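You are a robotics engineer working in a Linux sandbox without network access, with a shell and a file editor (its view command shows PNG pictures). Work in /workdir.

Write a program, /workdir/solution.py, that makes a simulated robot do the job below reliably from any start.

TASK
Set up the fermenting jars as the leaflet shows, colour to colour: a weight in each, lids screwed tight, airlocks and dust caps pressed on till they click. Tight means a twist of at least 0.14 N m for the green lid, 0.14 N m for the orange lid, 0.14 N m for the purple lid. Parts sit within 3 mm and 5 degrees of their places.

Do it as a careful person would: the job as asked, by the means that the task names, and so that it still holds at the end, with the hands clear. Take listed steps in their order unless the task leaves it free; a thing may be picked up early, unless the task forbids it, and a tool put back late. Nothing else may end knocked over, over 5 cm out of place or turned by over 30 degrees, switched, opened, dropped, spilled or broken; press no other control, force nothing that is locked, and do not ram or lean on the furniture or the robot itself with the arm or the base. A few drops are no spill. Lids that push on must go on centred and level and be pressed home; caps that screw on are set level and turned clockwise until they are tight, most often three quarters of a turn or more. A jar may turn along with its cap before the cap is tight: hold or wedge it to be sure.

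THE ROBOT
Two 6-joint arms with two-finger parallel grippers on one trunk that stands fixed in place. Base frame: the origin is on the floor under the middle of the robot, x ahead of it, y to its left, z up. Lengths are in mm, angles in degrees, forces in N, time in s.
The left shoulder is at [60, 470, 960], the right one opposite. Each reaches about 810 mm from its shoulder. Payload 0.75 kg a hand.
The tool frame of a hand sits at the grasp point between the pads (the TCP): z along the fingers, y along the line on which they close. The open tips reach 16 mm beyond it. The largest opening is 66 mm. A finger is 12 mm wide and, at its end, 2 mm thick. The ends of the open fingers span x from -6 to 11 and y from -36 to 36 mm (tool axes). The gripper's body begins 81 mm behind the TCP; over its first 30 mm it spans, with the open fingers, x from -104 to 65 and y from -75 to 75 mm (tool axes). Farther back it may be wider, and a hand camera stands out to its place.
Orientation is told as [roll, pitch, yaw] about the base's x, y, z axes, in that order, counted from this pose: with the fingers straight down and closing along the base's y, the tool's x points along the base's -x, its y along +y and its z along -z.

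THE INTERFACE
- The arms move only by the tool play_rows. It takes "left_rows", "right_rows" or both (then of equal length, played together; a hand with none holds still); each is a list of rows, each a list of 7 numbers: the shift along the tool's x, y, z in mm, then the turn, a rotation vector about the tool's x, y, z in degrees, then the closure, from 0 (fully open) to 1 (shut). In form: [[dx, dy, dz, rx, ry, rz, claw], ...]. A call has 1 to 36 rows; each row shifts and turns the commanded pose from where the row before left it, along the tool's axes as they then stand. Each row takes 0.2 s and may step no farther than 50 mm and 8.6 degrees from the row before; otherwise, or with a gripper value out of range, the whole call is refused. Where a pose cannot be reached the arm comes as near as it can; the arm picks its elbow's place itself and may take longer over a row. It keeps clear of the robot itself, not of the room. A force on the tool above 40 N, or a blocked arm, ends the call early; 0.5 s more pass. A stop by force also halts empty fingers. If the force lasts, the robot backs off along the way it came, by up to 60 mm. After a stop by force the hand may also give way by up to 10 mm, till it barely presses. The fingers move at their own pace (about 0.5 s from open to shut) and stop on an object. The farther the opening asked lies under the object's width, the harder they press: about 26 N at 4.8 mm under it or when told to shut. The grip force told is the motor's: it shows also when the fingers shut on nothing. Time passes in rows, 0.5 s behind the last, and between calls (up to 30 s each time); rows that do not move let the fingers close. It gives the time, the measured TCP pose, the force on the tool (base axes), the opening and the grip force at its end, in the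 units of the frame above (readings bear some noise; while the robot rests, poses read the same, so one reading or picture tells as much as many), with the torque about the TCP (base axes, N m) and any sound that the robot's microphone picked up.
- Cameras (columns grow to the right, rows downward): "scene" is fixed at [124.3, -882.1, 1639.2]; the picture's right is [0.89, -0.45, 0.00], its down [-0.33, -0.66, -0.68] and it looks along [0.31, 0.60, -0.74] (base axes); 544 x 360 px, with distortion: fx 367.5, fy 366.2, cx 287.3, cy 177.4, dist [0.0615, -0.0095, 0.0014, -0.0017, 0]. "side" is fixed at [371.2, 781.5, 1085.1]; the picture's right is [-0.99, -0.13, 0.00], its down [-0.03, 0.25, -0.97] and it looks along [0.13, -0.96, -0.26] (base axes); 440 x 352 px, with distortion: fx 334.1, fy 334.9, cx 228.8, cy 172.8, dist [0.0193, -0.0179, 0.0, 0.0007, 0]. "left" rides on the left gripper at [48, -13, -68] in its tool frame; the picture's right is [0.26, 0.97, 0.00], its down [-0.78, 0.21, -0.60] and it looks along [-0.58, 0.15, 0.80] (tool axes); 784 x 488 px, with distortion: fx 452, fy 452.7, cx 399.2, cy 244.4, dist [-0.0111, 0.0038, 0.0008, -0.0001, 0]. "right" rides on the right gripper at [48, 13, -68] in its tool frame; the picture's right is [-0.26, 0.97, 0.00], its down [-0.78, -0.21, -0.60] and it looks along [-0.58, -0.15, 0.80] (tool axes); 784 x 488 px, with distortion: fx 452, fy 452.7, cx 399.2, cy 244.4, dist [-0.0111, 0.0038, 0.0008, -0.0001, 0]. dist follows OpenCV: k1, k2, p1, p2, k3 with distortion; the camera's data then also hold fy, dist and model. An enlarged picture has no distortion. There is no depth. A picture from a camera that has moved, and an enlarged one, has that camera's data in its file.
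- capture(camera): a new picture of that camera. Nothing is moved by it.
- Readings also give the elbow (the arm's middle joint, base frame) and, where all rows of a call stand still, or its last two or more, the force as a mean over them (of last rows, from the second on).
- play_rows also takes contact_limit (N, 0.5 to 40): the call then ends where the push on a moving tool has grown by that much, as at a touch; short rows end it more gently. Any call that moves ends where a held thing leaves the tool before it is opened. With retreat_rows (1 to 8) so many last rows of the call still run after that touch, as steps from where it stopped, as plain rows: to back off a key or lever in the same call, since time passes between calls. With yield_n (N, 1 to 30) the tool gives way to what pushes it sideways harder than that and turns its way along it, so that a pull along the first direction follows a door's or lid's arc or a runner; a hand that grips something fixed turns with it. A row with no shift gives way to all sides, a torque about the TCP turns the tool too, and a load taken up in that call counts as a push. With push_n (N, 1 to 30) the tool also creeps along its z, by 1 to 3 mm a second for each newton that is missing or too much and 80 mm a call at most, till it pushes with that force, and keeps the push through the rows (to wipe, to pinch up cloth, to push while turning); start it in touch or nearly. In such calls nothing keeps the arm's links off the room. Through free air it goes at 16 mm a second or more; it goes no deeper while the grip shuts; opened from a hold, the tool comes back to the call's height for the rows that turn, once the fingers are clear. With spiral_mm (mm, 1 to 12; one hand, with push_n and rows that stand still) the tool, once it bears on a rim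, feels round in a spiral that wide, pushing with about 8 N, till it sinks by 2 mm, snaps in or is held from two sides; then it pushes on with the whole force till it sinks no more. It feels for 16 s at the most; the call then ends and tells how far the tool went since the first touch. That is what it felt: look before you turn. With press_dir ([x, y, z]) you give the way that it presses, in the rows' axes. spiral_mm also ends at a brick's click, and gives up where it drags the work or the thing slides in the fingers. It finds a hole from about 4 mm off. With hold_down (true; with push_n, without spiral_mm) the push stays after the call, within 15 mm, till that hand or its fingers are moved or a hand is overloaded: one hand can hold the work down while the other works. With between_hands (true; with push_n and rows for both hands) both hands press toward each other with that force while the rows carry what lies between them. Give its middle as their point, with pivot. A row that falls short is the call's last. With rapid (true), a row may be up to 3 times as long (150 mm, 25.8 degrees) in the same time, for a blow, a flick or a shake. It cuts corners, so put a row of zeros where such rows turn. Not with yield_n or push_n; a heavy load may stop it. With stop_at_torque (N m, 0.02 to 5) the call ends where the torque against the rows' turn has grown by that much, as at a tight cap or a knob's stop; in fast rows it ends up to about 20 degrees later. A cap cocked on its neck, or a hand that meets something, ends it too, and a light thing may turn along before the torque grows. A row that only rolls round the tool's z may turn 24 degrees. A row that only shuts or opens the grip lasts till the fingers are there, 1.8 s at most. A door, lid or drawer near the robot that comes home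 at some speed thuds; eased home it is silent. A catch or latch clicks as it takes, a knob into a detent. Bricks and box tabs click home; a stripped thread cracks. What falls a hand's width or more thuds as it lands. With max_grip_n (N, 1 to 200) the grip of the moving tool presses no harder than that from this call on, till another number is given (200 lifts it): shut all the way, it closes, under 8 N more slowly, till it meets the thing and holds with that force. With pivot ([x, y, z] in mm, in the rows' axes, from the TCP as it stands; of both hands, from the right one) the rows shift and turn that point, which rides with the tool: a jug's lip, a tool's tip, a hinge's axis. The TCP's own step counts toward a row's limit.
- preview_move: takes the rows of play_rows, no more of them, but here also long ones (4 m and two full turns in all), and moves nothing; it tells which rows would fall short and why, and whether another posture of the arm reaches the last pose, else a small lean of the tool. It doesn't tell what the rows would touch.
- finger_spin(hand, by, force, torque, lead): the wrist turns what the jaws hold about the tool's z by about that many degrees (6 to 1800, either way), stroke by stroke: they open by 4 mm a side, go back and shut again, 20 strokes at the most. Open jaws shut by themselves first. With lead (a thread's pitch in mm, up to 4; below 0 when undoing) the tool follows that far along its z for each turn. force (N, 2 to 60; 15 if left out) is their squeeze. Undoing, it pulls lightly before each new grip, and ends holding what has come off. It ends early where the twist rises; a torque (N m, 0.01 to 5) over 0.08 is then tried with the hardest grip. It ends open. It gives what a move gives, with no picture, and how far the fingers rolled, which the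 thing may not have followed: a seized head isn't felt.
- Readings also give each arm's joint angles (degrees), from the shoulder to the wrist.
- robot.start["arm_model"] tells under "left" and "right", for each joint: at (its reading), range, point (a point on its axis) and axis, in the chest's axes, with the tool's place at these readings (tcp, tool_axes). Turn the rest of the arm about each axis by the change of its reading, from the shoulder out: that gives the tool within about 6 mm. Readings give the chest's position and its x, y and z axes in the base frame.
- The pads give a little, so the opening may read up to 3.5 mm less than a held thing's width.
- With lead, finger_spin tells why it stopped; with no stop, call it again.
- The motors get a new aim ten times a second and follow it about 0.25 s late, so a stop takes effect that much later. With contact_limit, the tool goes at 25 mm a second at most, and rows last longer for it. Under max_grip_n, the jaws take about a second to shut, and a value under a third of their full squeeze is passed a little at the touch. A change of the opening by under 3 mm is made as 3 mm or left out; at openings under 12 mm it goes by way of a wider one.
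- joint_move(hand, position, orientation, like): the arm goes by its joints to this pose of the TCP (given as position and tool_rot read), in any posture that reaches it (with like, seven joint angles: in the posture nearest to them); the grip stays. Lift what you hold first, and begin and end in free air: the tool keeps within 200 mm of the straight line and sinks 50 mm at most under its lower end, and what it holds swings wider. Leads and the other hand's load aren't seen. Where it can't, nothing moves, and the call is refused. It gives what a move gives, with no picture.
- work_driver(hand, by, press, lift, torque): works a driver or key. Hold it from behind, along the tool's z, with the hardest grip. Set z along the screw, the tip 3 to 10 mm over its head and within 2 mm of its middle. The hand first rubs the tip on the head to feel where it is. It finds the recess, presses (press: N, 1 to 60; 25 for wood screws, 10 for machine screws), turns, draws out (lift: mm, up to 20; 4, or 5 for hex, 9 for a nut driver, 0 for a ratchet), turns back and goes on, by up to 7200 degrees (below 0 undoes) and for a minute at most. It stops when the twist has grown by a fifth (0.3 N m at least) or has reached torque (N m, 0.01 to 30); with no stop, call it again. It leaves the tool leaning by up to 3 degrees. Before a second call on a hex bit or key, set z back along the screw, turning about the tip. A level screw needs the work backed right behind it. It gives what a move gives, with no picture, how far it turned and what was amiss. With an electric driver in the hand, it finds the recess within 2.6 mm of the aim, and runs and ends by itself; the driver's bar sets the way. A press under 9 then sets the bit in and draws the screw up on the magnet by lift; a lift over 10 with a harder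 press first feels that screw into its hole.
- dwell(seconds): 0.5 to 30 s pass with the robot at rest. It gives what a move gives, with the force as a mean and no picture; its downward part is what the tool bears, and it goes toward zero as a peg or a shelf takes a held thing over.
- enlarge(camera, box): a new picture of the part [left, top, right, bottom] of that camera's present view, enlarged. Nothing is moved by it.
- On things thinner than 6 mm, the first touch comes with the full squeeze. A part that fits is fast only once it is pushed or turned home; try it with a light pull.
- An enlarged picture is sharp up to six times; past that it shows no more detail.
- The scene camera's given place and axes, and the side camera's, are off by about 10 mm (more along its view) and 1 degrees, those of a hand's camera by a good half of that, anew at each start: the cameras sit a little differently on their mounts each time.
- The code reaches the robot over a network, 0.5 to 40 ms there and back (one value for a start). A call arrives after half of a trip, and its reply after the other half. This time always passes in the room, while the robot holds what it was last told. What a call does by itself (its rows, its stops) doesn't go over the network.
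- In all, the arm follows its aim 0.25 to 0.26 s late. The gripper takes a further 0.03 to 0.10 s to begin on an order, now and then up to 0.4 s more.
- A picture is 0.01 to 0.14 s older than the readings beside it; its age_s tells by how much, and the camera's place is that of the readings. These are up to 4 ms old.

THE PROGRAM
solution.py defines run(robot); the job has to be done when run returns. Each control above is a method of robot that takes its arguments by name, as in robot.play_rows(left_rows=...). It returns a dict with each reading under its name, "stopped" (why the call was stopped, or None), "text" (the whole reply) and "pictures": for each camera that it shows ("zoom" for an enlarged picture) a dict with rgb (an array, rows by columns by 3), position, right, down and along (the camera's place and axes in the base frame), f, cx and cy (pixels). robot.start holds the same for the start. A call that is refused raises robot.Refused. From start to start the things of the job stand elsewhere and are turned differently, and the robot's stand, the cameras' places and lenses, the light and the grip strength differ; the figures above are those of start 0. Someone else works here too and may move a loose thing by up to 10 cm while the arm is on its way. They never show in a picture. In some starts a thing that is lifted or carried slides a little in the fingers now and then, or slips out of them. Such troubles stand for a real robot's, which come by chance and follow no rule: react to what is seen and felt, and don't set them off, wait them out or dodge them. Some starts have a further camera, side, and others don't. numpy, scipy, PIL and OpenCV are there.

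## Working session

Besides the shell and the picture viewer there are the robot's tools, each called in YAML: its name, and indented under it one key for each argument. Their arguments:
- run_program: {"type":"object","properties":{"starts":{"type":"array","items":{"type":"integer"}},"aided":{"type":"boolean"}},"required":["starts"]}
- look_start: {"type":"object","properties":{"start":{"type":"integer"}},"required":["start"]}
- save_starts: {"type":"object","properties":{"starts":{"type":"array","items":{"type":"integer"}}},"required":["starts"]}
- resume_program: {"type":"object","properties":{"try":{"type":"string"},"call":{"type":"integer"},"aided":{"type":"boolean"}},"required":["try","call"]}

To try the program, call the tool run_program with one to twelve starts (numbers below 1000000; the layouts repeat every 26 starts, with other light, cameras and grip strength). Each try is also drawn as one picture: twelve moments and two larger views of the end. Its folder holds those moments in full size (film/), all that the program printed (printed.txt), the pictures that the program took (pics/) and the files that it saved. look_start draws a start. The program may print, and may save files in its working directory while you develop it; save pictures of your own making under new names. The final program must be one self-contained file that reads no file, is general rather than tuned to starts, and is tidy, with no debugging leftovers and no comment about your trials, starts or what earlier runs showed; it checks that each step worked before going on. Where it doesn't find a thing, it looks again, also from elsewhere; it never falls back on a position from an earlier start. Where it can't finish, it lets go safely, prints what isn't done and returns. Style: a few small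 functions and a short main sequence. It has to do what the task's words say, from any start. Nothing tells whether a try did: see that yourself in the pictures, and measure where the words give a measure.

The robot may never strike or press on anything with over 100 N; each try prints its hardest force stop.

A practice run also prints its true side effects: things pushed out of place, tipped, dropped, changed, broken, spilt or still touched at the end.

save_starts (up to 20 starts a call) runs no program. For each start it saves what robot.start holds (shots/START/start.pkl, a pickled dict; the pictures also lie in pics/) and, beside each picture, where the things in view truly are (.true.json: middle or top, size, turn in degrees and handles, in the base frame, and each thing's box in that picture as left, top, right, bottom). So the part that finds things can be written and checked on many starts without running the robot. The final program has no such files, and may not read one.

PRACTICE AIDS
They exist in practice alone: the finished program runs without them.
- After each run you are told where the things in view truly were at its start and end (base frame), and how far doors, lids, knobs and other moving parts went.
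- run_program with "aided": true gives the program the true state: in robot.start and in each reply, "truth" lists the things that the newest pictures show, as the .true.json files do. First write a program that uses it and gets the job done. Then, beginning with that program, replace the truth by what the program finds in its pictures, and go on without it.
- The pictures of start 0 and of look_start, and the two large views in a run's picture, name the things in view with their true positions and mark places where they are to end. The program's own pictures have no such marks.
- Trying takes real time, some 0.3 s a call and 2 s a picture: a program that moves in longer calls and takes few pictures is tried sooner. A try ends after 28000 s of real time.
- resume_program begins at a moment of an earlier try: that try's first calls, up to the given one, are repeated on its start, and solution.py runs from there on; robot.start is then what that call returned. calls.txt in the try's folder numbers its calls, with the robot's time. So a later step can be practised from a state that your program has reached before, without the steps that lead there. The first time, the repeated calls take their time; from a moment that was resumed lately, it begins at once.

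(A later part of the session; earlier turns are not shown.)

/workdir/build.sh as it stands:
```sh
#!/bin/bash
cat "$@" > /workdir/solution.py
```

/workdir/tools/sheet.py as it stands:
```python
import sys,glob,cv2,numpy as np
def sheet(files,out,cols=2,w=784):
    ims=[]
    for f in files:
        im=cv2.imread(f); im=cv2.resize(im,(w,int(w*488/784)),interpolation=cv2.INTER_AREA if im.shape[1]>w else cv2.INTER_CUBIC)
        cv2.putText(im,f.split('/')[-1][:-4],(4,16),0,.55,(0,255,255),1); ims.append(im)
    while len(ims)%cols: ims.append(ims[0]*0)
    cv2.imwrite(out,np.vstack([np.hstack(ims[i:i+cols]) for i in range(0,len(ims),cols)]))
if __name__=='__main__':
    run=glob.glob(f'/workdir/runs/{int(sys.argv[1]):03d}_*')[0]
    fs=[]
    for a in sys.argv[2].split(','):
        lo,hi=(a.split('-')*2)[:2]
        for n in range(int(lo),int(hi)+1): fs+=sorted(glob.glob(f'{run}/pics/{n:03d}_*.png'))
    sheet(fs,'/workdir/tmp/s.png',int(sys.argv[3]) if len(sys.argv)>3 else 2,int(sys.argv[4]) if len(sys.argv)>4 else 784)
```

run_program:
  starts: [1,4,7,18]
  aided: true

```text
start 1: the program ran to its end; ended at 98 s after 98 calls; force stops 0; side effects: none; picture: runs/006_start1/film.png
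truly, at the start (base frame, mm): jar holder middle [600.0, -42.0, 755.0], turned -104.0 degrees; cabbage jar middle [565.0, 274.0, 795.0], turned -106.0 degrees; pickle weight middle [441.0, 40.0, 753.0], turned -57.0 degrees; carrot jar middle [689.0, 214.0, 795.0], turned -75.0 degrees; pickle weight middle [440.0, -68.0, 753.0], turned -90.0 degrees; beetroot jar middle [540.0, 164.0, 795.0], turned -84.0 degrees; pickle weight middle [428.0, -139.0, 753.0], turned -97.0 degrees; green lid middle [461.0, -374.0, 754.0], turned -113.0 degrees; green airlock middle [691.0, -379.0, 782.0], turned -125.0 degrees; green dust cap middle [354.0, 280.0, 749.0], turned -67.0 degrees; orange lid middle [549.0, -294.0, 754.0], turned -93.0 degrees; orange airlock middle [654.0, -432.0, 782.0], turned -125.0 degrees; orange dust cap middle [434.0, 145.0, 749.0], turned -118.0 degrees; purple lid middle [414.0, -260.0, 754.0], turned -121.0 degrees; purple airlock middle [729.0, -326.0, 782.0], turned -125.0 degrees; purple dust cap middle [346.0, 130.0, 749.0], turned -96.0 degrees
truly, at the end (base frame, mm): jar holder middle [600.0, -42.0, 755.0], turned -104.0 degrees; cabbage jar middle [565.0, 274.0, 795.0], turned -106.0 degrees; pickle weight middle [441.0, 40.0, 753.0], turned -57.0 degrees; carrot jar middle [689.0, 214.0, 795.0], turned -75.0 degrees; pickle weight middle [440.0, -68.0, 753.0], turned -90.0 degrees; beetroot jar middle [540.0, 164.0, 795.0], turned -84.0 degrees; pickle weight middle [428.0, -139.0, 753.0], turned -97.0 degrees; green lid middle [461.0, -374.0, 754.0], turned -113.0 degrees; green airlock middle [691.0, -379.0, 782.0], turned -125.0 degrees; green dust cap middle [354.0, 280.0, 749.0], turned -67.0 degrees; orange lid middle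 [549.0, -294.0, 754.0], turned -93.0 degrees; orange airlock middle [654.0, -432.0, 782.0], turned -125.0 degrees; orange dust cap middle [434.0, 145.0, 749.0], turned -118.0 degrees; purple lid middle [414.0, -260.0, 754.0], turned -121.0 degrees; purple airlock middle [729.0, -326.0, 782.0], turned -125.0 degrees; purple dust cap middle [346.0, 130.0, 749.0], turned -96.0 degrees
   9.2 114.1   6.7  80.6  12.7]  
  65.3 l grip p[300.2 329.8 900.6] e[ 0.2 -0.2  0.6] er[-0.3 -0.2 -0.2] F[-2.2  1.3 -0.2] M[-4.  5. -5.] gap0.0 gf25.7 q[ 25.5   9.2 114.1   6.7  80.6  12.7]  
  66.7 l grip p[300.1 329.8 900.6] e[ 0.1 -0.2  0.6] er[-0.3 -0.1 -0.2] F[-1.1  0.9  1.2] M[-2. 12.  3.] gap66.0 gf0.0 q[ 25.5   9.3 114.    6.7  80.8  12.7]  
  69.0 l go p[318.6 201.6 901.9] e[-1.4  1.6  1.9] er[0.2 0.2 0.7] F[-5.1  4.4  0.2] M[ 3. 10. 12.] gap66.0 gf0.0 q[ 46.1   9.9 108.7   0.   61.8   0.7]  
  70.6 l go p[351.3 101.8 900.1] e[1.3 1.8 0.1] er[ 0.1 -0.2  0.4] F[-4.9  6.4  0.1] M[-10.  -1.   7.] gap66.0 gf0.1 q[51.7 26.6 83.2 -0.2 70.3  0.2]  
  72.7 l go p[353.3  99.5 885.2] e[ 3.3 -0.5  5.2] er[-0.4 -0.5 -0.4] F[0.9 0.1 1.7] M[ 14.   3. -12.] gap66.0 gf0.0 q[51.7 27.8 84.3 -0.1 67.4 39.4]  
  75.7 l go p[352.1 101.  881.8] e[2.1 1.  1.8] er[ 0.2 -0.1  0.7] F[-1.9  1.9  1. ] M[-2.  8. 13.] gap66.0 gf0.1 q[ 51.7  28.1  84.4  -0.2  67.7 -29.4]  
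  78.2 l go p[399.5  49.8 900.6] e[-0.5 -0.2  0.6] er[ 0.2  0.1 -0.6] F[-7.4 10.  -1.5] M[ -2. -13. -10.] gap66.0 gf0.1 q[51.1 41.8 56.6  0.  81.9 19.4]  
  80.2 l go p[441.5 198.5 913.8] e[ 1.5 -1.5 -6.2] er[0.5 0.9 0.3] F[ 7.8 -5.7 -1.3] M[0. 6. 8.] gap66.0 gf0.0 q[35.4 26.2 81.2  0.1 73.7  0.2]  
  81.7 l go p[498.8 201.2 941.3] e[-1.2  1.2  1.3] er[-0.1  0.2  0. ] F[-9.8  5.2 -1. ] M[  5. -14.   8.] gap66.0 gf0.0 q[31.4 34.  62.6  0.2 83.5 -0.2]  
  83.7 l go p[501.  200.2 940.5] e[1.  0.2 0.5] er[-0.   0.1 -0.7] F[-4.4  3.  -0.5] M[-2. -7. -8.] gap66.0 gf0.1 q[31.4 34.5 61.8  0.1 83.8 39.1]  
  86.2 l go p[452.  131.6 911.9] e[ 2.   1.6 -8.1] er[0.8 0.9 1. ] F[ 7.2 -5.8 -0.9] M[4. 4. 6.] gap66.0 gf0.0 q[40.9 23.6 88.  -0.3 49.7  0.9]  
  88.0 l go p[334.  151.3 876.3] e[ 4.   1.3 -3.7] er[0.8 0.4 0.1] F[ 4.9 -4.6 -2.5] M[ 9. 10. -2.] gap66.0 gf0.0 q[ 49.3   7.5 123.9   0.   19.5  -0.4]  
  90.3 l go p[467.1  19.9 920.6] e[-2.9 -0.1  0.6] er[ 0.4  0.1 -0.4] F[-8.9 10.  -1.5] M[  0. -10.  -4.] gap66.0 gf0.1 q[49.1 41.5 55.5 -4.3 63.8 12.2]  
  92.6 l go p[403.9 175.7 993.6] e[ 3.9 -4.3 -6.4] er[0.5 0.5 0.2] F[ 9.7 -8.3  1.1] M[ -1. -12.   9.] gap66.0 gf0.0 q[ 40.5  31.3  58.6   0.1 105.8   0.2]  
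  94.8 l go p[581.3 228.3 939.5] e[ 1.3 -1.7 -0.5] er[-0.   0.7 -0.2] F[-10.8   5.4  -1.1] M[14.  2. -6.] gap66.0 gf0.1 q[24.8 41.2 50.8  0.3 78.8 -0.3]  
  97.7 l go p[322.4 129.5 826.1] e[ 2.4 -0.5 -3.9] er[ 0.7  0.1 -0.2] F[ 5.3 -6.1 -2.8] M[10. 11. -8.] gap66.0 gf0.0 q[ 52.5  22.  108.   -0.4  40.7  -0.1]

start 4: the program ran to its end; ended at 96 s after 98 calls; force stops 0; side effects: none; picture: runs/006_start4/film.png
truly, at the start (base frame, mm): jar holder middle [626.0, -133.0, 755.0], turned -87.0 degrees; cabbage jar middle [611.0, 226.0, 795.0], turned -71.0 degrees; pickle weight middle [463.0, -42.0, 753.0], turned -80.0 degrees; carrot jar middle [651.0, 100.0, 795.0], turned -90.0 degrees; pickle weight middle [473.0, -149.0, 753.0], turned -76.0 degrees; beetroot jar middle [544.0, 123.0, 795.0], turned -113.0 degrees; pickle weight middle [407.0, -147.0, 753.0], turned -79.0 degrees; green lid middle [366.0, -389.0, 754.0], turned -68.0 degrees; green airlock middle [672.0, -428.0, 782.0], turned -109.0 degrees; green dust cap middle [386.0, 174.0, 749.0], turned -97.0 degrees; orange lid middle [564.0, -351.0, 754.0], turned -78.0 degrees; orange airlock middle [650.0, -490.0, 782.0], turned -109.0 degrees; orange dust cap middle [394.0, 41.0, 749.0], turned -113.0 degrees; purple lid middle [421.0, -254.0, 754.0], turned -74.0 degrees; purple airlock middle [693.0, -367.0, 782.0], turned -109.0 degrees; purple dust cap middle [450.0, 163.0, 749.0], turned -95.0 degrees
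truly, at the end (base frame, mm): jar holder middle [626.0, -133.0, 755.0], turned -87.0 degrees; cabbage jar middle [611.0, 226.0, 795.0], turned -71.0 degrees; pickle weight middle [463.0, -42.0, 753.0], turned -80.0 degrees; carrot jar middle [651.0, 100.0, 795.0], turned -90.0 degrees; pickle weight middle [473.0, -149.0, 753.0], turned -76.0 degrees; beetroot jar middle [544.0, 123.0, 795.0], turned -113.0 degrees; pickle weight middle [407.0, -147.0, 753.0], turned -79.0 degrees; green lid middle [366.0, -389.0, 754.0], turned -68.0 degrees; green airlock middle [672.0, -428.0, 782.0], turned -109.0 degrees; green dust cap middle [386.0, 174.0, 749.0], turned -97.0 degrees; orange lid middle [564.0, -351.0, 754.0], turned -78.0 degrees; orange airlock middle [650.0, -490.0, 782.0], turned -109.0 degrees; orange dust cap middle [394.0, 41.0, 749.0], turned -113.0 degrees; purple lid middle [421.0, -254.0, 754.0], turned -74.0 degrees; purple airlock middle [693.0, -367.0, 782.0], turned -109.0 degrees; purple dust cap middle [450.0, 163.0, 749.0], turned -95.0 degrees
   9.2 114.3   7.2  80.6  12.4]  
  64.6 l grip p[300.2 330.6 900.2] e[0.2 0.6 0.2] er[-0.7 -0.1  0.2] F[-2.6  2.4 -0.3] M[-6.  9. -4.] gap0.0 gf21.6 q[ 25.1   9.2 114.3   7.1  80.5  12.5]  
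  66.0 l grip p[300.2 330.3 900.3] e[0.2 0.3 0.3] er[-0.8 -0.2  0.2] F[-1.8  1.3  0.3] M[7. 1. 0.] gap66.0 gf0.1 q[ 25.1   9.2 114.2   7.1  80.5  12.5]  
  68.2 l go p[319.3 201.6 901.1] e[-0.7  1.6  1.1] er[-0.3  0.1  0.6] F[-4.2  3.8 -0.1] M[-3. 10. 13.] gap66.0 gf0.1 q[ 45.8   9.9 108.9   0.4  61.2   0. ]  
  69.8 l go p[352.5 102.8 901.6] e[2.5 2.8 1.6] er[-0.4 -0.2  0.7] F[-6.9  7.4 -0.5] M[-4. -9.  2.] gap66.0 gf0.0 q[51.4 26.2 83.6  0.1 69.9  0.2]  
  71.8 l go p[354.7  99.4 885.8] e[ 4.7 -0.6  5.8] er[-0.6 -0.6  0.1] F[1.6 0.4 3.1] M[ 1.  8. -3.] gap66.0 gf0.1 q[51.5 27.8 84.2  0.  67.2 39.7]  
  74.8 l go p[353.7 100.2 883.1] e[3.7 0.2 3.1] er[-0.4 -0.4  1.1] F[ 1.  -0.5  1.5] M[-6.  6. 11.] gap66.0 gf0.0 q[ 51.6  27.9  84.5  -0.1  67.  -29.3]  
  77.2 l go p[397.9  49.  901.8] e[-2.1 -1.   1.8] er[-0.1 -0.1 -0.6] F[-6.7  8.5 -1.4] M[ -2.  -7. -13.] gap66.0 gf0.1 q[51.3 41.4 57.1 -0.1 81.5 19.6]  
  79.2 l go p[440.3 197.9 914.5] e[ 0.3 -2.1 -5.5] er[0.  0.7 0.4] F[ 7.4 -5.8 -0.8] M[-4.  5. 11.] gap66.0 gf0.1 q[35.4 25.7 81.8  0.4 73.1  0.2]  
  80.6 l go p[497.8 199.3 941.2] e[-2.2 -0.7  1.2] er[-0.4  0.1 -0.1] F[-9.8  5.9 -2.2] M[ 4. -8.  0.] gap66.0 gf0.1 q[31.6 33.9 62.9  0.4 83.3 -0.1]  
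  82.6 l go p[499.6 198.3 941.2] e[-0.4 -1.7  1.2] er[-0.3  0.3 -0.5] F[-5.5  2.2 -0.4] M[  8.  -2. -13.] gap66.0 gf0.0 q[31.6 34.4 61.9  0.5 83.8 39.4]  
  85.0 l go p[452.7 131.5 913.2] e[ 2.7  1.5 -6.8] er[0.5 0.5 0.8] F[ 8.1 -6.5 -0.4] M[10.  7.  7.] gap66.0 gf0.0 q[40.8 23.3 88.2 -0.2 49.2  0.6]  
  86.8 l go p[331.8 150.2 878.6] e[ 1.8  0.2 -1.4] er[ 0.3 -0.   0.1] F[ 5.5 -4.8 -2.1] M[  6.   6. -10.] gap66.0 gf0.1 q[ 49.7   7.  124.4  -0.5  18.8   0.3]  
  89.0 l go p[466.3  19.  920.7] e[-3.7 -1.   0.7] er[ 0.1  0.2 -0.6] F[-8.3  9.8 -1.5] M[-3. -5. -7.] gap66.0 gf0.0 q[49.2 41.3 55.9 -4.1 63.5 12.1]  
  91.2 l go p[400.  176.8 993.3] e[ 0.  -3.2 -6.7] er[0.2 0.6 0.1] F[ 6.2 -5.1 -0.2] M[-9. -3. 10.] gap66.0 gf0.1 q[ 40.6  30.3  60.4   0.3 104.9   0.2]  
  93.5 l go p[577.6 227.6 939.7] e[-2.4 -2.4 -0.3] er[-0.4  0.6 -0.3] F[-11.6   5.   -1.5] M[ 6.  1. -3.] gap66.0 gf0.1 q[24.9 40.1 52.6  0.6 77.7 -0.3]  
  96.3 l go p[322.  130.2 827.2] e[ 2.   0.2 -2.8] er[ 0.3  0.2 -0.1] F[ 4.9 -5.8 -3.2] M[ 12.  -2. -10.] gap66.0 gf0.0 q[ 52.3  21.7 108.3   0.1  40.5  -0.5]

start 7: the program ran to its end; ended at 95 s after 98 calls; force stops 0; side effects: none; picture: runs/006_start7/film.png
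truly, at the start (base frame, mm): jar holder middle [570.0, -121.0, 755.0], turned -96.0 degrees; cabbage jar middle [583.0, 239.0, 795.0], turned -97.0 degrees; pickle weight middle [445.0, -23.0, 753.0], turned -122.0 degrees; carrot jar middle [603.0, 157.0, 795.0], turned -87.0 degrees; pickle weight middle [421.0, -137.0, 753.0], turned -104.0 degrees; beetroot jar middle [563.0, 78.0, 795.0], turned -90.0 degrees; pickle weight middle [446.0, -244.0, 753.0], turned -61.0 degrees; green lid middle [401.0, -453.0, 754.0], turned -83.0 degrees; green airlock middle [773.0, -323.0, 782.0], turned -73.0 degrees; green dust cap middle [403.0, 201.0, 749.0], turned -79.0 degrees; orange lid middle [630.0, -355.0, 754.0], turned -94.0 degrees; orange airlock middle [792.0, -385.0, 782.0], turned -73.0 degrees; orange dust cap middle [379.0, -14.0, 749.0], turned -94.0 degrees; purple lid middle [405.0, -352.0, 754.0], turned -67.0 degrees; purple airlock middle [754.0, -261.0, 782.0], turned -73.0 degrees; purple dust cap middle [432.0, 110.0, 749.0], turned -71.0 degrees
truly, at the end (base frame, mm): jar holder middle [570.0, -121.0, 755.0], turned -96.0 degrees; cabbage jar middle [583.0, 239.0, 795.0], turned -97.0 degrees; pickle weight middle [445.0, -23.0, 753.0], turned -122.0 degrees; carrot jar middle [603.0, 157.0, 795.0], turned -87.0 degrees; pickle weight middle [421.0, -137.0, 753.0], turned -104.0 degrees; beetroot jar middle [563.0, 78.0, 795.0], turned -90.0 degrees; pickle weight middle [446.0, -244.0, 753.0], turned -61.0 degrees; green lid middle [401.0, -453.0, 754.0], turned -83.0 degrees; green airlock middle [773.0, -323.0, 782.0], turned -73.0 degrees; green dust cap middle [403.0, 201.0, 749.0], turned -79.0 degrees; orange lid middle [630.0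, -355.0, 754.0], turned -94.0 degrees; orange airlock middle [792.0, -385.0, 782.0], turned -73.0 degrees; orange dust cap middle [379.0, -14.0, 749.0], turned -94.0 degrees; purple lid middle [405.0, -352.0, 754.0], turned -67.0 degrees; purple airlock middle [754.0, -261.0, 782.0], turned -73.0 degrees; purple dust cap middle [432.0, 110.0, 749.0], turned -71.0 degrees
4.7   6.9  81.   12.6]  
  63.3 l grip p[297.2 332.  903.1] e[-2.8  2.   3.1] er[-0.5 -0.1  0.1] F[-2.7  2.2 -0.2] M[-9.  8. -1.] gap0.0 gf20.7 q[ 25.3   8.4 114.7   6.9  81.   12.7]  
  64.7 l grip p[297.1 331.5 903.1] e[-2.9  1.5  3.1] er[-0.6 -0.1  0.2] F[-4.7  2.8 -0.3] M[ 5. -6. -3.] gap66.1 gf0.1 q[ 25.3   8.4 114.7   7.   81.   12.7]  
  66.9 l go p[317.9 203.2 899. ] e[-2.1  3.2 -1. ] er[0.  0.  0.7] F[-5.5  4.9  0.2] M[ 0. 11. 12.] gap66.1 gf0.1 q[ 46.    9.7 109.6   0.   60.7   0.5]  
  68.5 l go p[352.6 104.9 899.4] e[ 2.6  4.9 -0.6] er[ 0.  -0.2  0.7] F[-6.   8.1 -1.1] M[-3. -7.  6.] gap66.1 gf0.0 q[51.3 26.2 84.  -0.2 69.7  0.1]  
  70.4 l go p[352.9  98.5 884.3] e[ 2.9 -1.5  4.3] er[-0.4 -0.4 -0.3] F[ 1.1 -0.3  2. ] M[ 13.   2. -14.] gap66.1 gf0.1 q[51.8 28.  84.1 -0.1 67.4 39.6]  
  73.5 l go p[352.8  99.9 883.2] e[ 2.8 -0.1  3.2] er[-0.1 -0.4  0.5] F[-0.4  0.2  0.3] M[ 6. -2.  6.] gap66.1 gf0.0 q[ 51.8  28.   84.4  -0.3  67.3 -29.5]  
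  75.8 l go p[397.1  51.6 901.5] e[-2.9  1.6  1.5] er[ 0.  -0.1 -0.4] F[-8.   9.2 -0.3] M[-3. -6. -8.] gap66.1 gf0.1 q[51.2 40.7 58.3 -0.1 80.9 19.7]  
  77.8 l go p[442.4 199.3 912.4] e[ 2.4 -0.7 -7.6] er[0.3 0.5 0.2] F[ 8.8 -6.  -0.3] M[ 7.  9. 10.] gap66.1 gf0.1 q[35.3 26.  81.7  0.1 73.   0. ]  
  79.2 l go p[498.  198.4 940.1] e[-2.  -1.6  0.1] er[-0.   0.1 -0.3] F[-10.3   6.1  -2.2] M[  4. -12.   0.] gap66.1 gf0.1 q[31.8 34.2 62.4  0.1 83.6 -0.1]  
  81.2 l go p[498.4 198.3 939.8] e[-1.6 -1.7 -0.2] er[ 0.1  0.2 -0.5] F[-2.   1.6  0.2] M[ 5. -2. -8.] gap66.1 gf0.1 q[31.7 34.4 62.1  0.1 83.7 39.7]  
  83.6 l go p[452.  131.4 914.4] e[ 2.   1.4 -5.6] er[0.6 0.8 0.6] F[ 8.  -7.2 -0.3] M[12.  4.  7.] gap66.1 gf0.1 q[40.8 23.3 88.  -0.1 49.8  0.5]  
  85.4 l go p[333.1 151.9 878.7] e[ 3.1  1.9 -1.3] er[0.4 0.1 0.2] F[ 4.5 -5.6 -2.6] M[5. 6. 0.] gap66.1 gf0.1 q[ 49.4   6.9 124.4  -0.2  19.   -0.1]  
  87.6 l go p[466.9  22.4 918.8] e[-3.1  2.4 -1.2] er[ 0.3 -0.  -0.5] F[-9.4  9.  -1.9] M[ -1.  -8. -10.] gap66.1 gf0.0 q[49.  40.9 57.  -4.4 62.7 12.1]  
  89.8 l go p[402.  177.8 992.9] e[ 2.  -2.2 -7.1] er[0.4 0.3 0.2] F[ 9.1 -8.6  1.3] M[ -1. -10.   7.] gap66.1 gf0.0 q[ 40.5  30.4  60.2  -0.1 104.9   0.3]  
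  92.0 l go p[578.6 230.8 939.5] e[-1.4  0.8 -0.5] er[-0.1  0.4  0. ] F[-12.7   5.9  -1.8] M[12. 11.  8.] gap66.1 gf0.1 q[24.6 39.9 53.   0.4 77.4 -0.2]  
  94.8 l go p[322.6 129.7 826.4] e[ 2.6 -0.3 -3.6] er[0.4 0.  0.3] F[ 4.6 -5.1 -2.3] M[ 8.  8. -9.] gap66.1 gf0.1 q[ 52.4  21.8 108.2  -0.3  40.4   0.3]

start 18: the program ran to its end; ended at 96 s after 98 calls; force stops 0; side effects: none; picture: runs/006_start18/film.png
truly, at the start (base frame, mm): jar holder middle [622.0, -60.0, 755.0], turned -110.0 degrees; cabbage jar middle [555.0, 330.0, 795.0], turned -74.0 degrees; pickle weight middle [465.0, 37.0, 753.0], turned -67.0 degrees; carrot jar middle [687.0, 194.0, 795.0], turned -91.0 degrees; pickle weight middle [446.0, -56.0, 753.0], turned -109.0 degrees; beetroot jar middle [533.0, 172.0, 795.0], turned -84.0 degrees; pickle weight middle [419.0, -138.0, 753.0], turned -84.0 degrees; green lid middle [547.0, -361.0, 754.0], turned -110.0 degrees; green airlock middle [700.0, -353.0, 782.0], turned -102.0 degrees; green dust cap middle [348.0, 194.0, 749.0], turned -86.0 degrees; orange lid middle [589.0, -270.0, 754.0], turned -90.0 degrees; orange airlock middle [686.0, -416.0, 782.0], turned -102.0 degrees; orange dust cap middle [461.0, 124.0, 749.0], turned -89.0 degrees; purple lid middle [369.0, -214.0, 754.0], turned -100.0 degrees; purple airlock middle [714.0, -289.0, 782.0], turned -102.0 degrees; purple dust cap middle [459.0, 265.0, 749.0], turned -100.0 degrees
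truly, at the end (base frame, mm): jar holder middle [622.0, -60.0, 755.0], turned -110.0 degrees; cabbage jar middle [555.0, 330.0, 795.0], turned -74.0 degrees; pickle weight middle [465.0, 37.0, 753.0], turned -67.0 degrees; carrot jar middle [687.0, 194.0, 795.0], turned -91.0 degrees; pickle weight middle [446.0, -56.0, 753.0], turned -109.0 degrees; beetroot jar middle [533.0, 172.0, 795.0], turned -84.0 degrees; pickle weight middle [419.0, -138.0, 753.0], turned -84.0 degrees; green lid middle [547.0, -361.0, 754.0], turned -110.0 degrees; green airlock middle [700.0, -353.0, 782.0], turned -102.0 degrees; green dust cap middle [348.0, 194.0, 749.0], turned -86.0 degrees; orange lid middle [589.0, -270.0, 754.0], turned -90.0 degrees; orange airlock middle [686.0, -416.0, 782.0], turned -102.0 degrees; orange dust cap middle [461.0, 124.0, 749.0], turned -89.0 degrees; purple lid middle [369.0, -214.0, 754.0], turned -100.0 degrees; purple airlock middle [714.0, -289.0, 782.0], turned -102.0 degrees; purple dust cap middle [459.0, 265.0, 749.0], turned -100.0 degrees
0 q[ 25.4   9.  114.4   6.8  80.5  12.7]  
  64.1 l grip p[299.3 330.4 900.5] e[-0.7  0.4  0.5] er[-0.4 -0.2 -0. ] F[-2.1  2.7  0.5] M[ -4.   6. -12.] gap0.0 gf25.9 q[ 25.4   9.  114.4   6.8  80.5  12.7]  
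  65.5 l grip p[299.4 330.2 900.6] e[-0.6  0.2  0.6] er[-0.4 -0.2 -0. ] F[-1.8  2.2 -0.2] M[-1.  9. -3.] gap66.0 gf0.2 q[ 25.4   9.  114.3   6.8  80.5  12.7]  
  67.7 l go p[319.  202.7 900.6] e[-1.   2.7  0.6] er[0.1 0.3 0.8] F[-4.9  5.4 -0.1] M[ 2.  9. 14.] gap66.0 gf0.1 q[ 45.9  10.  108.9   0.1  61.5   0.5]  
  69.2 l go p[350.4 102.  900.8] e[0.4 2.  0.8] er[0.4 0.2 0.6] F[-6.   6.3 -0.1] M[-7. -2.  9.] gap66.0 gf0.0 q[51.8 26.6 83.  -0.1 70.8  0.4]  
  71.2 l go p[353.7  98.6 885.1] e[ 3.7 -1.4  5.1] er[-0.4 -0.6 -0.3] F[ 0.9 -0.8  2.9] M[ 8.  3. -9.] gap66.0 gf0.0 q[51.8 27.8 84.2 -0.2 67.3 39.6]  
  74.3 l go p[352.4  99.7 882. ] e[ 2.4 -0.3  2. ] er[-0.1 -0.2  0.6] F[-0.4  0.2  0.7] M[-6. -1. 15.] gap66.0 gf0.0 q[ 51.8  28.1  84.3  -0.1  67.4 -29.5]  
  76.7 l go p[399.   50.7 900.7] e[-1.   0.7  0.7] er[ 0.2 -0.  -0.5] F[-6.6  9.4 -0.6] M[ -6.   5. -10.] gap66.0 gf0.0 q[51.1 41.6 57.  -0.2 81.7 19.6]  
  78.7 l go p[441.4 199.1 913.5] e[ 1.4 -0.9 -6.5] er[0.3 0.6 0.5] F[ 8.8 -6.1 -0.4] M[1. 8. 9.] gap66.0 gf0.0 q[35.3 25.9 81.8  0.1 73.1  0.3]  
  80.1 l go p[498.  200.9 940. ] e[-2.   0.9  0. ] er[-0.1  0.3  0. ] F[-8.9  6.1 -1.6] M[  2. -10.   7.] gap66.0 gf0.1 q[31.5 34.  62.8  0.2 83.4 -0.1]  
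  82.1 l go p[500.3 199.2 939.8] e[ 0.3 -0.8 -0.2] er[-0.3  0.1 -0.4] F[ 0.2 -1.1  0.7] M[ 3.  2. -9.] gap66.0 gf0.0 q[31.5 34.4 62.2  0.3 83.3 39.5]  
  84.5 l go p[452.9 131.6 912.3] e[ 2.9  1.6 -7.7] er[0.6 0.7 0.9] F[ 7.1 -6.5 -1.7] M[ 0. 12. 12.] gap66.0 gf0.1 q[40.8 23.5 88.1 -0.2 49.4  0.7]  
  86.3 l go p[332.  150.6 876.9] e[ 2.   0.6 -3.1] er[0.3 0.1 0.4] F[ 4.3 -5.2 -2. ] M[8. 7. 0.] gap66.0 gf0.1 q[ 49.6   7.2 124.6  -0.4  18.5   0.5]  
  88.5 l go p[467.   19.3 919.8] e[-3.  -0.7 -0.2] er[ 0.4  0.2 -0.4] F[-8.6  9.4 -1.6] M[-4. -3. -4.] gap66.0 gf0.0 q[49.2 41.6 55.4 -4.4 63.9 12.4]  
  90.8 l go p[401.4 176.8 994. ] e[ 1.4 -3.2 -6. ] er[0.3 0.3 0.1] F[10.2 -8.4  1.9] M[-7. -8.  9.] gap66.0 gf0.0 q[ 40.6  30.4  59.9   0.  105.1   0.1]  
  93.0 l go p[578.1 230.6 939.1] e[-1.9  0.6 -0.9] er[-0.2  0.8  0.1] F[-11.5   5.7  -2.8] M[6. 2. 3.] gap66.0 gf0.1 q[24.6 40.  52.9  0.5 77.8 -0.1]  
  95.8 l go p[321.7 131.8 826.2] e[ 1.7  1.8 -3.8] er[0.5 0.3 0.1] F[ 5.1 -6.  -2.8] M[ 5.  9. -5.] gap66.0 gf0.0 q[ 52.3  21.7 108.5  -0.1  40.5  -0.1]
```

```bash
ls /workdir/runs
```

```text
003_start4
004_start4
005_start4
006_start1
006_start18
006_start4
006_start7
```

```bash
cd /workdir
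python3 - <<'E'
import pickle,cv2,numpy as np
L=pickle.load(open('runs/006_start1/log.pkl','rb'))
ims=[cv2.resize(np.uint8(255*(L[i]['pic']['rgb']/255.)**.6),(784,488)) for i in (0,2,6,7)]
print([(L[i]['gap'],L[i]['pic']['rgb'].shape,L[i]['pic']['f'],L[i]['pic']['cx'],L[i]['pic']['cy']) for i in range(8)])
cv2.imwrite('tmp/s.png',np.vstack([np.hstack(ims[i:i+2]) for i in range(0,4,2)])[:,:,::-1])
E
```

```text
[(66.0, (488, 784, 3), 452.0, 399.2, 244.4), (50.0, (488, 784, 3), 452.0, 399.2, 244.4), (33.0, (488, 784, 3), 452.0, 399.2, 244.4), (17.1, (488, 784, 3), 452.0, 399.2, 244.4), (0.0, (488, 784, 3), 452.0, 399.2, 244.4), (66.0, (488, 784, 3), 452.0, 399.2, 244.4), (66.0, (488, 784, 3), 1099.7, 756.3, 450.4), (66.0, (488, 784, 3), 1097.4, -49.2, 499.0)]
```

View /workdir/tmp/s.png

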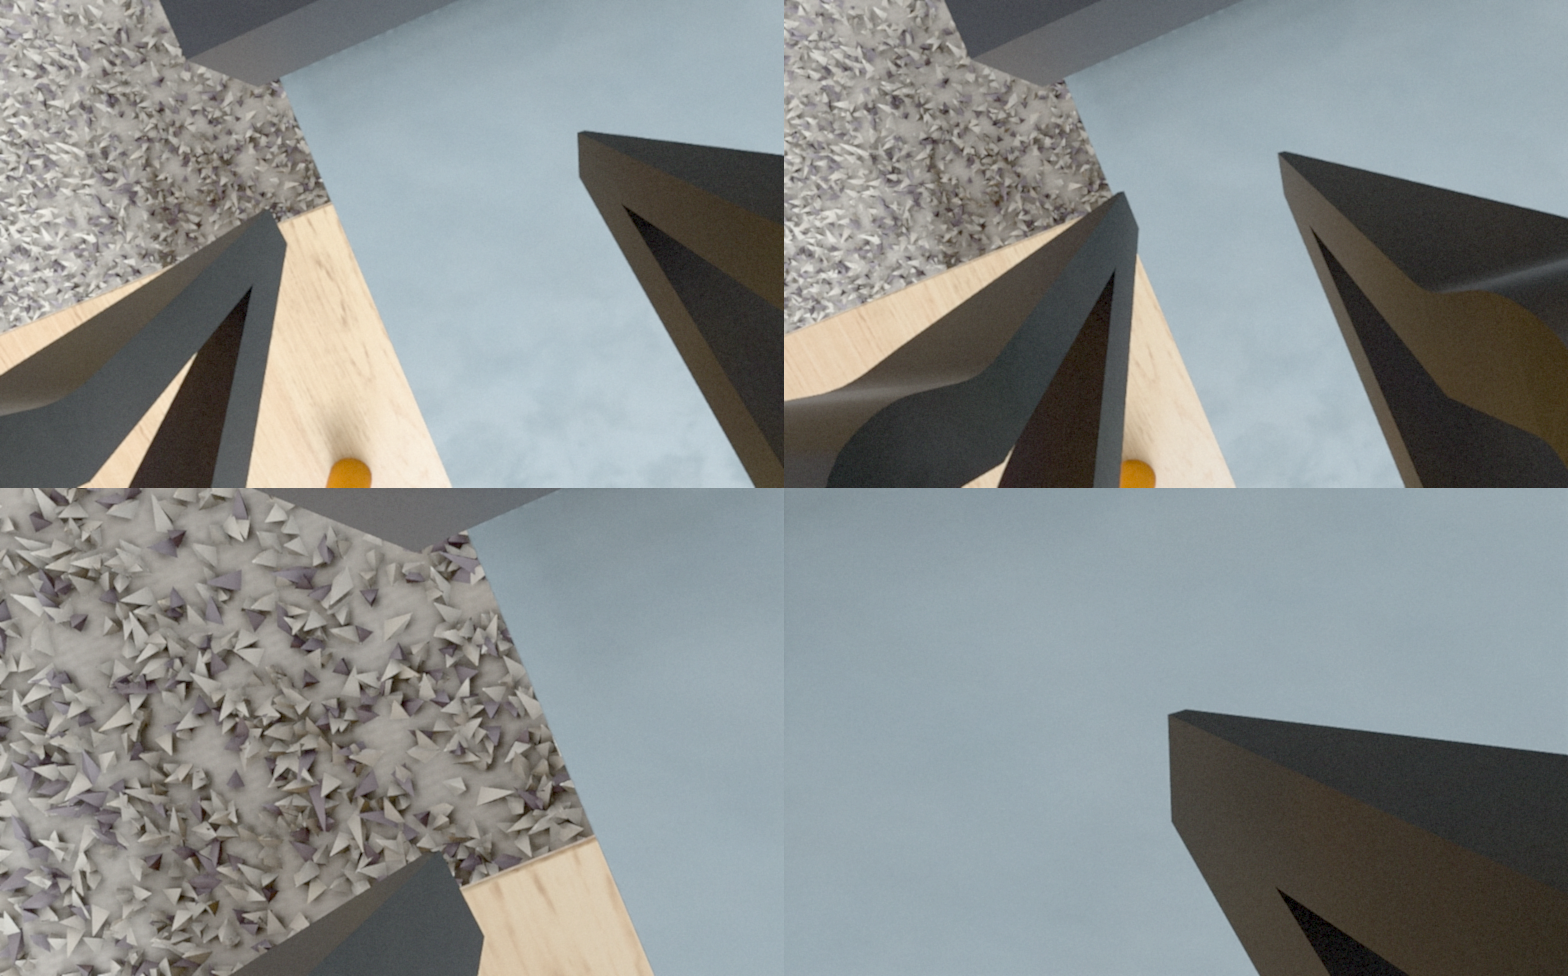

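```bash
cd /workdir; cat > tools/finger0.py <<'E'
import pickle,glob,numpy as np,cv2
from scipy.optimize import least_squares
from scipy.spatial.transform import Rotation as Rot
from scipy.ndimage import map_coordinates
np.set_printoptions(precision=2,suppress=True,linewidth=160)
R0=np.diag([-1.,1.,-1.])
def rot(v): return Rot.from_rotvec(np.radians(v)).as_matrix()
def rpy(a): return Rot.from_euler('xyz',a,degrees=True).as_matrix()@R0
def mount(s,h):
    pic=s['pictures'][h]; R=rpy(s[h+'_tool_rot']); 
    return R.T@(pic['position']-np.array(s[h+'_position'])), R.T@np.array([pic['right'],pic['down'],pic['along']]).T
S=[pickle.load(open(f'shots/{i}/start.pkl','rb')) for i in range(26)]
NOM={}
for h in('left','right'):
    m=[mount(s,h) for s in S]; t=np.array([a for a,b in m]); Rm=Rot.from_matrix([b for a,b in m])
    NOM[h]=(t.mean(0),Rm.mean().as_matrix())
    if __name__=='__main__': print(h,t.mean(0),t.std(0),np.round(NOM[h][1].T,4).tolist(),np.degrees((Rm*Rm.mean().inv()).as_rotvec()).std(0)); print([ (s['pictures'][h]['f'],s['pictures'][h]['fy'],s['pictures'][h]['cx'],s['pictures'][h]['cy']) for s in S[:5]])
def proj(pic,t,R,X):
    P=(X-t)@R; x=P[...,0]/P[...,2]; y=P[...,1]/P[...,2]
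    k1,k2,p1,p2,k3=pic['dist']; r=x*x+y*y; s=1+k1*r+k2*r*r
    x,y=x*s+2*p1*x*y+p2*(r+2*x*x), y*s+p1*(r+2*y*y)+2*p2*x*y
    return np.stack([x*pic['f']+pic['cx'],y*pic['fy']+pic['cy']],-1)
if __name__=='__main__':
    pic=S[1]['pictures']['right']; t,R=NOM['right']
    def tri(obs):
        f=lambda X:np.concatenate([proj(pic,t,R,np.array([X[0],X[1]+dy,X[2]]))-u for dy,u in obs]); r=least_squares(f,[0,0,16.]); return r.x,r.fun
    print(tri([(-33,(269,209)),(33,(578,132)),(-16.5,(338,191)),(16.5,(495,153))]))
    print(tri([(-33,(287,244)),(33,(580,177)),(-16.5,(354,230)),(16.5,(499,192))]))
    def ray(u):
        return R@np.array([(u[0]-pic['cx'])/pic['f'],(u[1]-pic['cy'])/pic['fy'],1])
    # planes of the inner and outer lines
    for name,ls in dict(inner=[(-33,(287,244),(247,487)),(33,(580,177),(752,487)),(-16.5,(354,230),(337,487)),(16.5,(499,192),(620,487))]).items():
        N=np.array([np.cross(ray(a),ray(b)) for _,a,b in ls]); N/=np.linalg.norm(N,axis=1)[:,None]; print(name,np.linalg.svd(N)[2][-1],np.linalg.svd(N)[1])
    ls=[(-1,(266,209),(0,328)),(1,(586,130),(783,155)),(-1,(336,191),(70,380)),(1,(502,152),(783,214))]
    N=np.array([np.cross(ray(a),ray(b))*[1,s,1] for s,a,b in ls]); N/=np.linalg.norm(N,axis=1)[:,None]; print(np.linalg.svd(N)[2][-1],np.linalg.svd(N)[1])
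E
python3 tools/finger0.py
```

```text
left [ 47.55 -12.46 -68.01] [0.72 0.46 0.23] [[0.2558, 0.9667, 0.0003], [-0.7757, 0.2055, -0.5967], [-0.5769, 0.1524, 0.8024]] [0.06 0.05 0.06]
[(452.0, 452.7, 399.2, 244.4), (452.0, 452.7, 399.2, 244.4), (452.0, 452.7, 399.2, 244.4), (452.0, 452.7, 399.2, 244.4), (452.0, 452.7, 399.2, 244.4)]
right [ 47.54  12.46 -68.14] [0.52 0.47 0.15] [[-0.2563, 0.9666, 0.0001], [-0.7757, -0.2056, -0.5966], [-0.5767, -0.153, 0.8025]] [0.06 0.05 0.06]
[(452.0, 452.7, 399.2, 244.4), (452.0, 452.7, 399.2, 244.4), (452.0, 452.7, 399.2, 244.4), (452.0, 452.7, 399.2, 244.4), (452.0, 452.7, 399.2, 244.4)]
(array([ 4.42,  4.35, 15.64]), array([-1.37, -1.72,  0.53,  1.74,  1.25, -0.75, -0.48,  0.51]))
(array([-5.62,  4.31, 15.83]), array([-0.95, -1.3 , -0.6 ,  0.52, -0.02, -2.44,  1.51,  2.99]))
inner [-0.12  0.02 -0.99] [1.86 0.74 0.04]
[-0.37 -0.02  0.93] [1.99 0.2  0.04]
```

```bash
cd /workdir; cat > tools/finger1.py <<'E'
import sys; sys.path.insert(0,'tools')
from finger0 import *
from scipy.sparse import lil_matrix
# model: three lines, each (point, point) with y measured outward from the inner face
M0=np.array([[5.,1.5,15.8],[5.,17,-14], [5.,0,15.8],[-5.6,0,15.8], [-5.6,0,15.8],[-10.5,0,-24]])
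def samples(M,gap):
    X=[];T=[]
    for s in(-1,1):
        for k,(n,lo,hi) in enumerate([(14,.05,.8),(8,.2,.8),(14,.05,.95)]):
            a,b=M[2*k].copy(),M[2*k+1].copy()
            for p in(a,b): p[1]=s*(p[1]+gap/2)
            X.append(a+np.linspace(lo,hi,n)[:,None]*(b-a)); T.append(np.tile((b-a)*s*(1 if k else -1),(n,1)))
    return np.vstack(X),np.vstack(T)
def normals(pic,t,R,X,T):
    u=proj(pic,t,R,X); d=proj(pic,t,R,X+T*.01)-u; d/=np.linalg.norm(d,axis=1)[:,None]
    return u,np.c_[-d[:,1],d[:,0]]
def edges(g,u,n,rng):
    ts=np.arange(-rng-1,rng+1.01,.5); P=u[:,None]+ts[None,:,None]*n[:,None]
    v=map_coordinates(g,[P[...,1],P[...,0]],order=1,mode='nearest'); d=(v[:,2:]-v[:,:-2]); i=d[:,1:-1].argmax(1)+1; r=np.arange(len(u))
    a,b,c=d[r,i-1],d[r,i],d[r,i+1]; off=ts[i+1]+.5*np.clip((a-c)/(2*(a-2*b+c)-1e-9),-1,1)
    ok=(b>3)&(u[:,0]>4)&(u[:,0]<779)&(u[:,1]>4)&(u[:,1]<483)
    return u+off[:,None]*n,ok
data=[]
for i,s in enumerate(S):
    for h in('left','right'): data.append((i,h,s['pictures'][h],66.))
for st in(1,4,7,18):
    for e in pickle.load(open(f'runs/006_start{st}/log.pkl','rb')):
        if e['tag']=='finger' and 20<e['gap']<60: data.append((st,e['side'],e['pic'],e['gap']))
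keys=sorted({(d[0],d[1]) for d in data}); P={k:np.zeros(6) for k in keys}
G=[cv2.GaussianBlur(d[2]['rgb'].astype(np.float32).mean(2),(0,0),1) for d in data]
def cam(k,p): t,R=NOM[k[1]]; return t+p[:3],rot(p[3:])@R
M=M0.copy()
for d,g in list(zip(data,G))[:52]:
    X,T=samples(M,66); k=d[:2]; t,R=NOM[d[1]]; u,n=normals(d[2],t,R,X,T)
    g2=cv2.GaussianBlur(np.minimum(g,110),(0,0),4); gx,gy=cv2.Sobel(g2,-1,1,0),cv2.Sobel(g2,-1,0,1)
    D=np.stack(np.meshgrid(*[np.arange(-12,12.1,1)]*3),-1).reshape(-1,3)
    U=np.round(proj(d[2],t,R,X[None]-D[:,None])).astype(int); x=U[...,0].clip(0,783); y=U[...,1].clip(0,487)
    sc=(gx[y,x]*n[:,0]+gy[y,x]*n[:,1]).mean(1); P[k][:3]=D[sc.argmax()]
free=[(0,1),(0,2),(1,1),(1,0),(2,0),(2,2),(3,0),(3,2),(3,1),(2,1),(5,0),(5,1),(4,0),(4,1)]
for rng in(20,10,5,3,2):
    obs=[]
    for d,g in zip(data,G):
        X,T=samples(M,d[3]); u,n=normals(d[2],*cam(d[:2],P[d[:2]]),X,T); e,ok=edges(g,u,n,rng); obs.append((e,n,ok))
    def unpack(x):
        Mx=M.copy()
        for j,f in enumerate(free): Mx[f]=x[j]
        return Mx,{k:x[len(free)+6*i:len(free)+6*i+6] for i,k in enumerate(keys)}
    def res(x):
        Mx,Px=unpack(x); out=[]; XX={g:samples(Mx,g)[0] for g in {d[3] for d in data}}
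        for d,(e,n,ok) in zip(data,obs): out.append(((proj(d[2],*cam(d[:2],Px[d[:2]]),XX[d[3]])-e)*n).sum(1)*ok/.5)
        out=np.concatenate(out); out=np.sign(out)*np.sqrt(np.log1p((out/rng)**2))*rng
        return np.concatenate([out]+[Px[k]/[4,4,4,.6,.6,.6] for k in keys]+[(x[:len(free)]-[M0[f] for f in free])/3])
    x0=np.r_[[M[f] for f in free],np.concatenate([P[k] for k in keys])]
    sp=lil_matrix((len(res(x0)),len(x0))); sp[:,:len(free)]=1
    for j,d in enumerate(data): i=keys.index(d[:2]); sp[j*72:j*72+72,len(free)+6*i:len(free)+6*i+6]=1
    for i in range(len(keys)): sp[len(data)*72+6*i:len(data)*72+6*i+6,len(free)+6*i:len(free)+6*i+6]=1
    r=least_squares(res,x0,jac_sparsity=sp,max_nfev=25,x_scale='jac'); M,P=unpack(r.x)
    f=r.fun[:len(data)*72]; print(rng,np.median(np.abs(f[f!=0]))*.5,(f!=0).mean())
print(M); A=np.array([P[k] for k in keys]); print(A.mean(0),A.std(0),np.abs(A).max(0))
for k in keys:
    if k[0] in(1,4,7,18): print(k,P[k])
print(np.median(f.reshape(-1,72),axis=0)*.5)
pickle.dump((M,P),open('tmp/finger.pkl','wb'))
E
time python3 tools/finger1.py
```

```text
20 0.44740692042679603 0.9732434640522876
10 0.19901718704266858 0.40584150326797386
5 0.21372071000593307 0.4922385620915033
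3 0.1783713664228965 0.5122549019607843
2 0.1580536449907582 0.6031454248366013
[[  5.    -1.36  18.02]
 [ 11.24  13.07 -14.  ]
 [  7.72   1.13  20.7 ]
 [ -0.23   0.34  19.64]
 [ -2.91   0.27  15.8 ]
 [-16.92   4.16 -24.  ]]
[-1.19  0.98 -0.4   0.01 -0.05  0.02] [5.33 3.24 6.03 0.42 0.42 0.59] [11.65  7.24 16.99  1.23  1.01  2.34]
(1, 'left') [-5.93  1.36 -1.39 -0.18  0.16  0.53]
(1, 'right') [ 3.41 -3.82  2.34  0.09  0.32  0.34]
(4, 'left') [ 6.61  0.73 -2.15 -0.53  0.65  0.08]
(4, 'right') [ 1.1  -3.86 -2.56  0.02 -0.45 -0.31]
(7, 'left') [  2.52   0.21 -11.39  -0.53   0.02  -0.29]
(7, 'right') [-4.78  0.59 12.53 -0.5   0.09  0.48]
(18, 'left') [ 2.1   0.79  4.69 -0.07  0.39 -0.05]
(18, 'right') [-7.4  -2.66  0.33 -0.41 -1.01 -0.01]
[ 0.    0.    0.    0.    0.    0.    0.    0.    0.    0.    0.    0.    0.    0.    0.    0.    0.    0.    0.    0.    0.    0.    0.    0.    0.   -0.
  0.02  0.    0.    0.   -0.02  0.02  0.   -0.02 -0.    0.    0.    0.    0.    0.    0.    0.    0.    0.    0.    0.    0.    0.    0.    0.    0.    0.
  0.    0.    0.    0.    0.    0.    0.    0.03 -0.02 -0.04 -0.05 -0.   -0.07 -0.02  0.    0.    0.01  0.05  0.08  0.04]
real	0m54.098s
user	0m51.944s
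sys	0m2.103s
```

```bash
cd /workdir; sed -i 's/^M0=.*/M0=np.array([[5.,1.2,15.8],[17.,2,-14], [5.,0,15.8],[-5.6,0,15.8], [-5.6,0,15.8],[-10.5,0,-24]])/' tools/finger1.py
cat >> tools/finger1.py <<'E'
ims=[]
for j in (1,2,8,15,52,53):
    d=data[j]; im=d[2]['rgb'].copy(); X,T=samples(M,d[3]); u,n=normals(d[2],*cam(d[:2],P[d[:2]]),X,T)
    for p in u: cv2.circle(im,tuple(np.int32(p*16)),24,(255,0,0),-1,cv2.LINE_AA,4)
    ims.append(cv2.resize(im,(588,366)))
cv2.imwrite('tmp/s.png',np.vstack([np.hstack(ims[i:i+3]) for i in range(0,6,3)])[:,:,::-1])
E
time python3 tools/finger1.py
```

```text
20 0.38671908508013986 0.9901960784313726
10 0.2589025130178385 0.7222222222222222
5 0.1457093259234218 0.6680964052287581
3 0.1360403228986679 0.9046160130718954
2 0.12004985140785873 0.7030228758169934
[[  5.    -2.19  24.73]
 [ 12.94  14.87 -14.  ]
 [  5.17   0.3   16.92]
 [ -5.73   0.2   14.13]
 [ -2.54  -0.12  15.8 ]
 [-16.95   3.94 -24.  ]]
[-0.91  1.54 -0.41  0.12 -0.04  0.45] [5.01 3.51 6.84 0.36 0.35 0.74] [11.51  7.59 12.91  0.95  0.91  2.61]
(1, 'left') [-6.76  1.23 -3.96 -0.36  0.16  0.57]
(1, 'right') [ 2.35 -3.16 -1.13  0.27  0.31  0.7 ]
(4, 'left') [ 5.41  0.14 -6.85 -0.62  0.62 -0.25]
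(4, 'right') [ 0.19 -3.42 -5.82  0.12 -0.58 -0.06]
(7, 'left') [ 3.01  0.75 -5.68 -0.48 -0.13 -0.12]
(7, 'right') [-5.72  0.81  9.6  -0.3   0.09  0.52]
(18, 'left') [ 1.23  0.53  1.86 -0.32  0.36 -0.06]
(18, 'right') [-8.27 -2.6  -2.01 -0.29 -0.91 -0.07]
[ 0.    0.    0.    0.94 -0.14 -0.09 -0.1  -0.07 -0.06 -0.04 -0.04  0.02  0.07  0.05  0.    0.    0.    0.    0.    0.    0.    0.    0.    0.    0.02  0.02
  0.01 -0.01  0.03  0.05  0.03 -0.    0.    0.    0.01  0.01  0.    0.    0.    0.99 -0.24 -0.14 -0.13 -0.12 -0.08 -0.04 -0.01  0.03  0.07  0.12  0.    0.
  0.    0.    0.    0.    0.    0.    0.03  0.    0.03 -0.01  0.01  0.    0.02  0.01  0.01  0.01 -0.02 -0.01 -0.    0.04]
real	0m50.878s
user	0m48.731s
sys	0m2.026s
```

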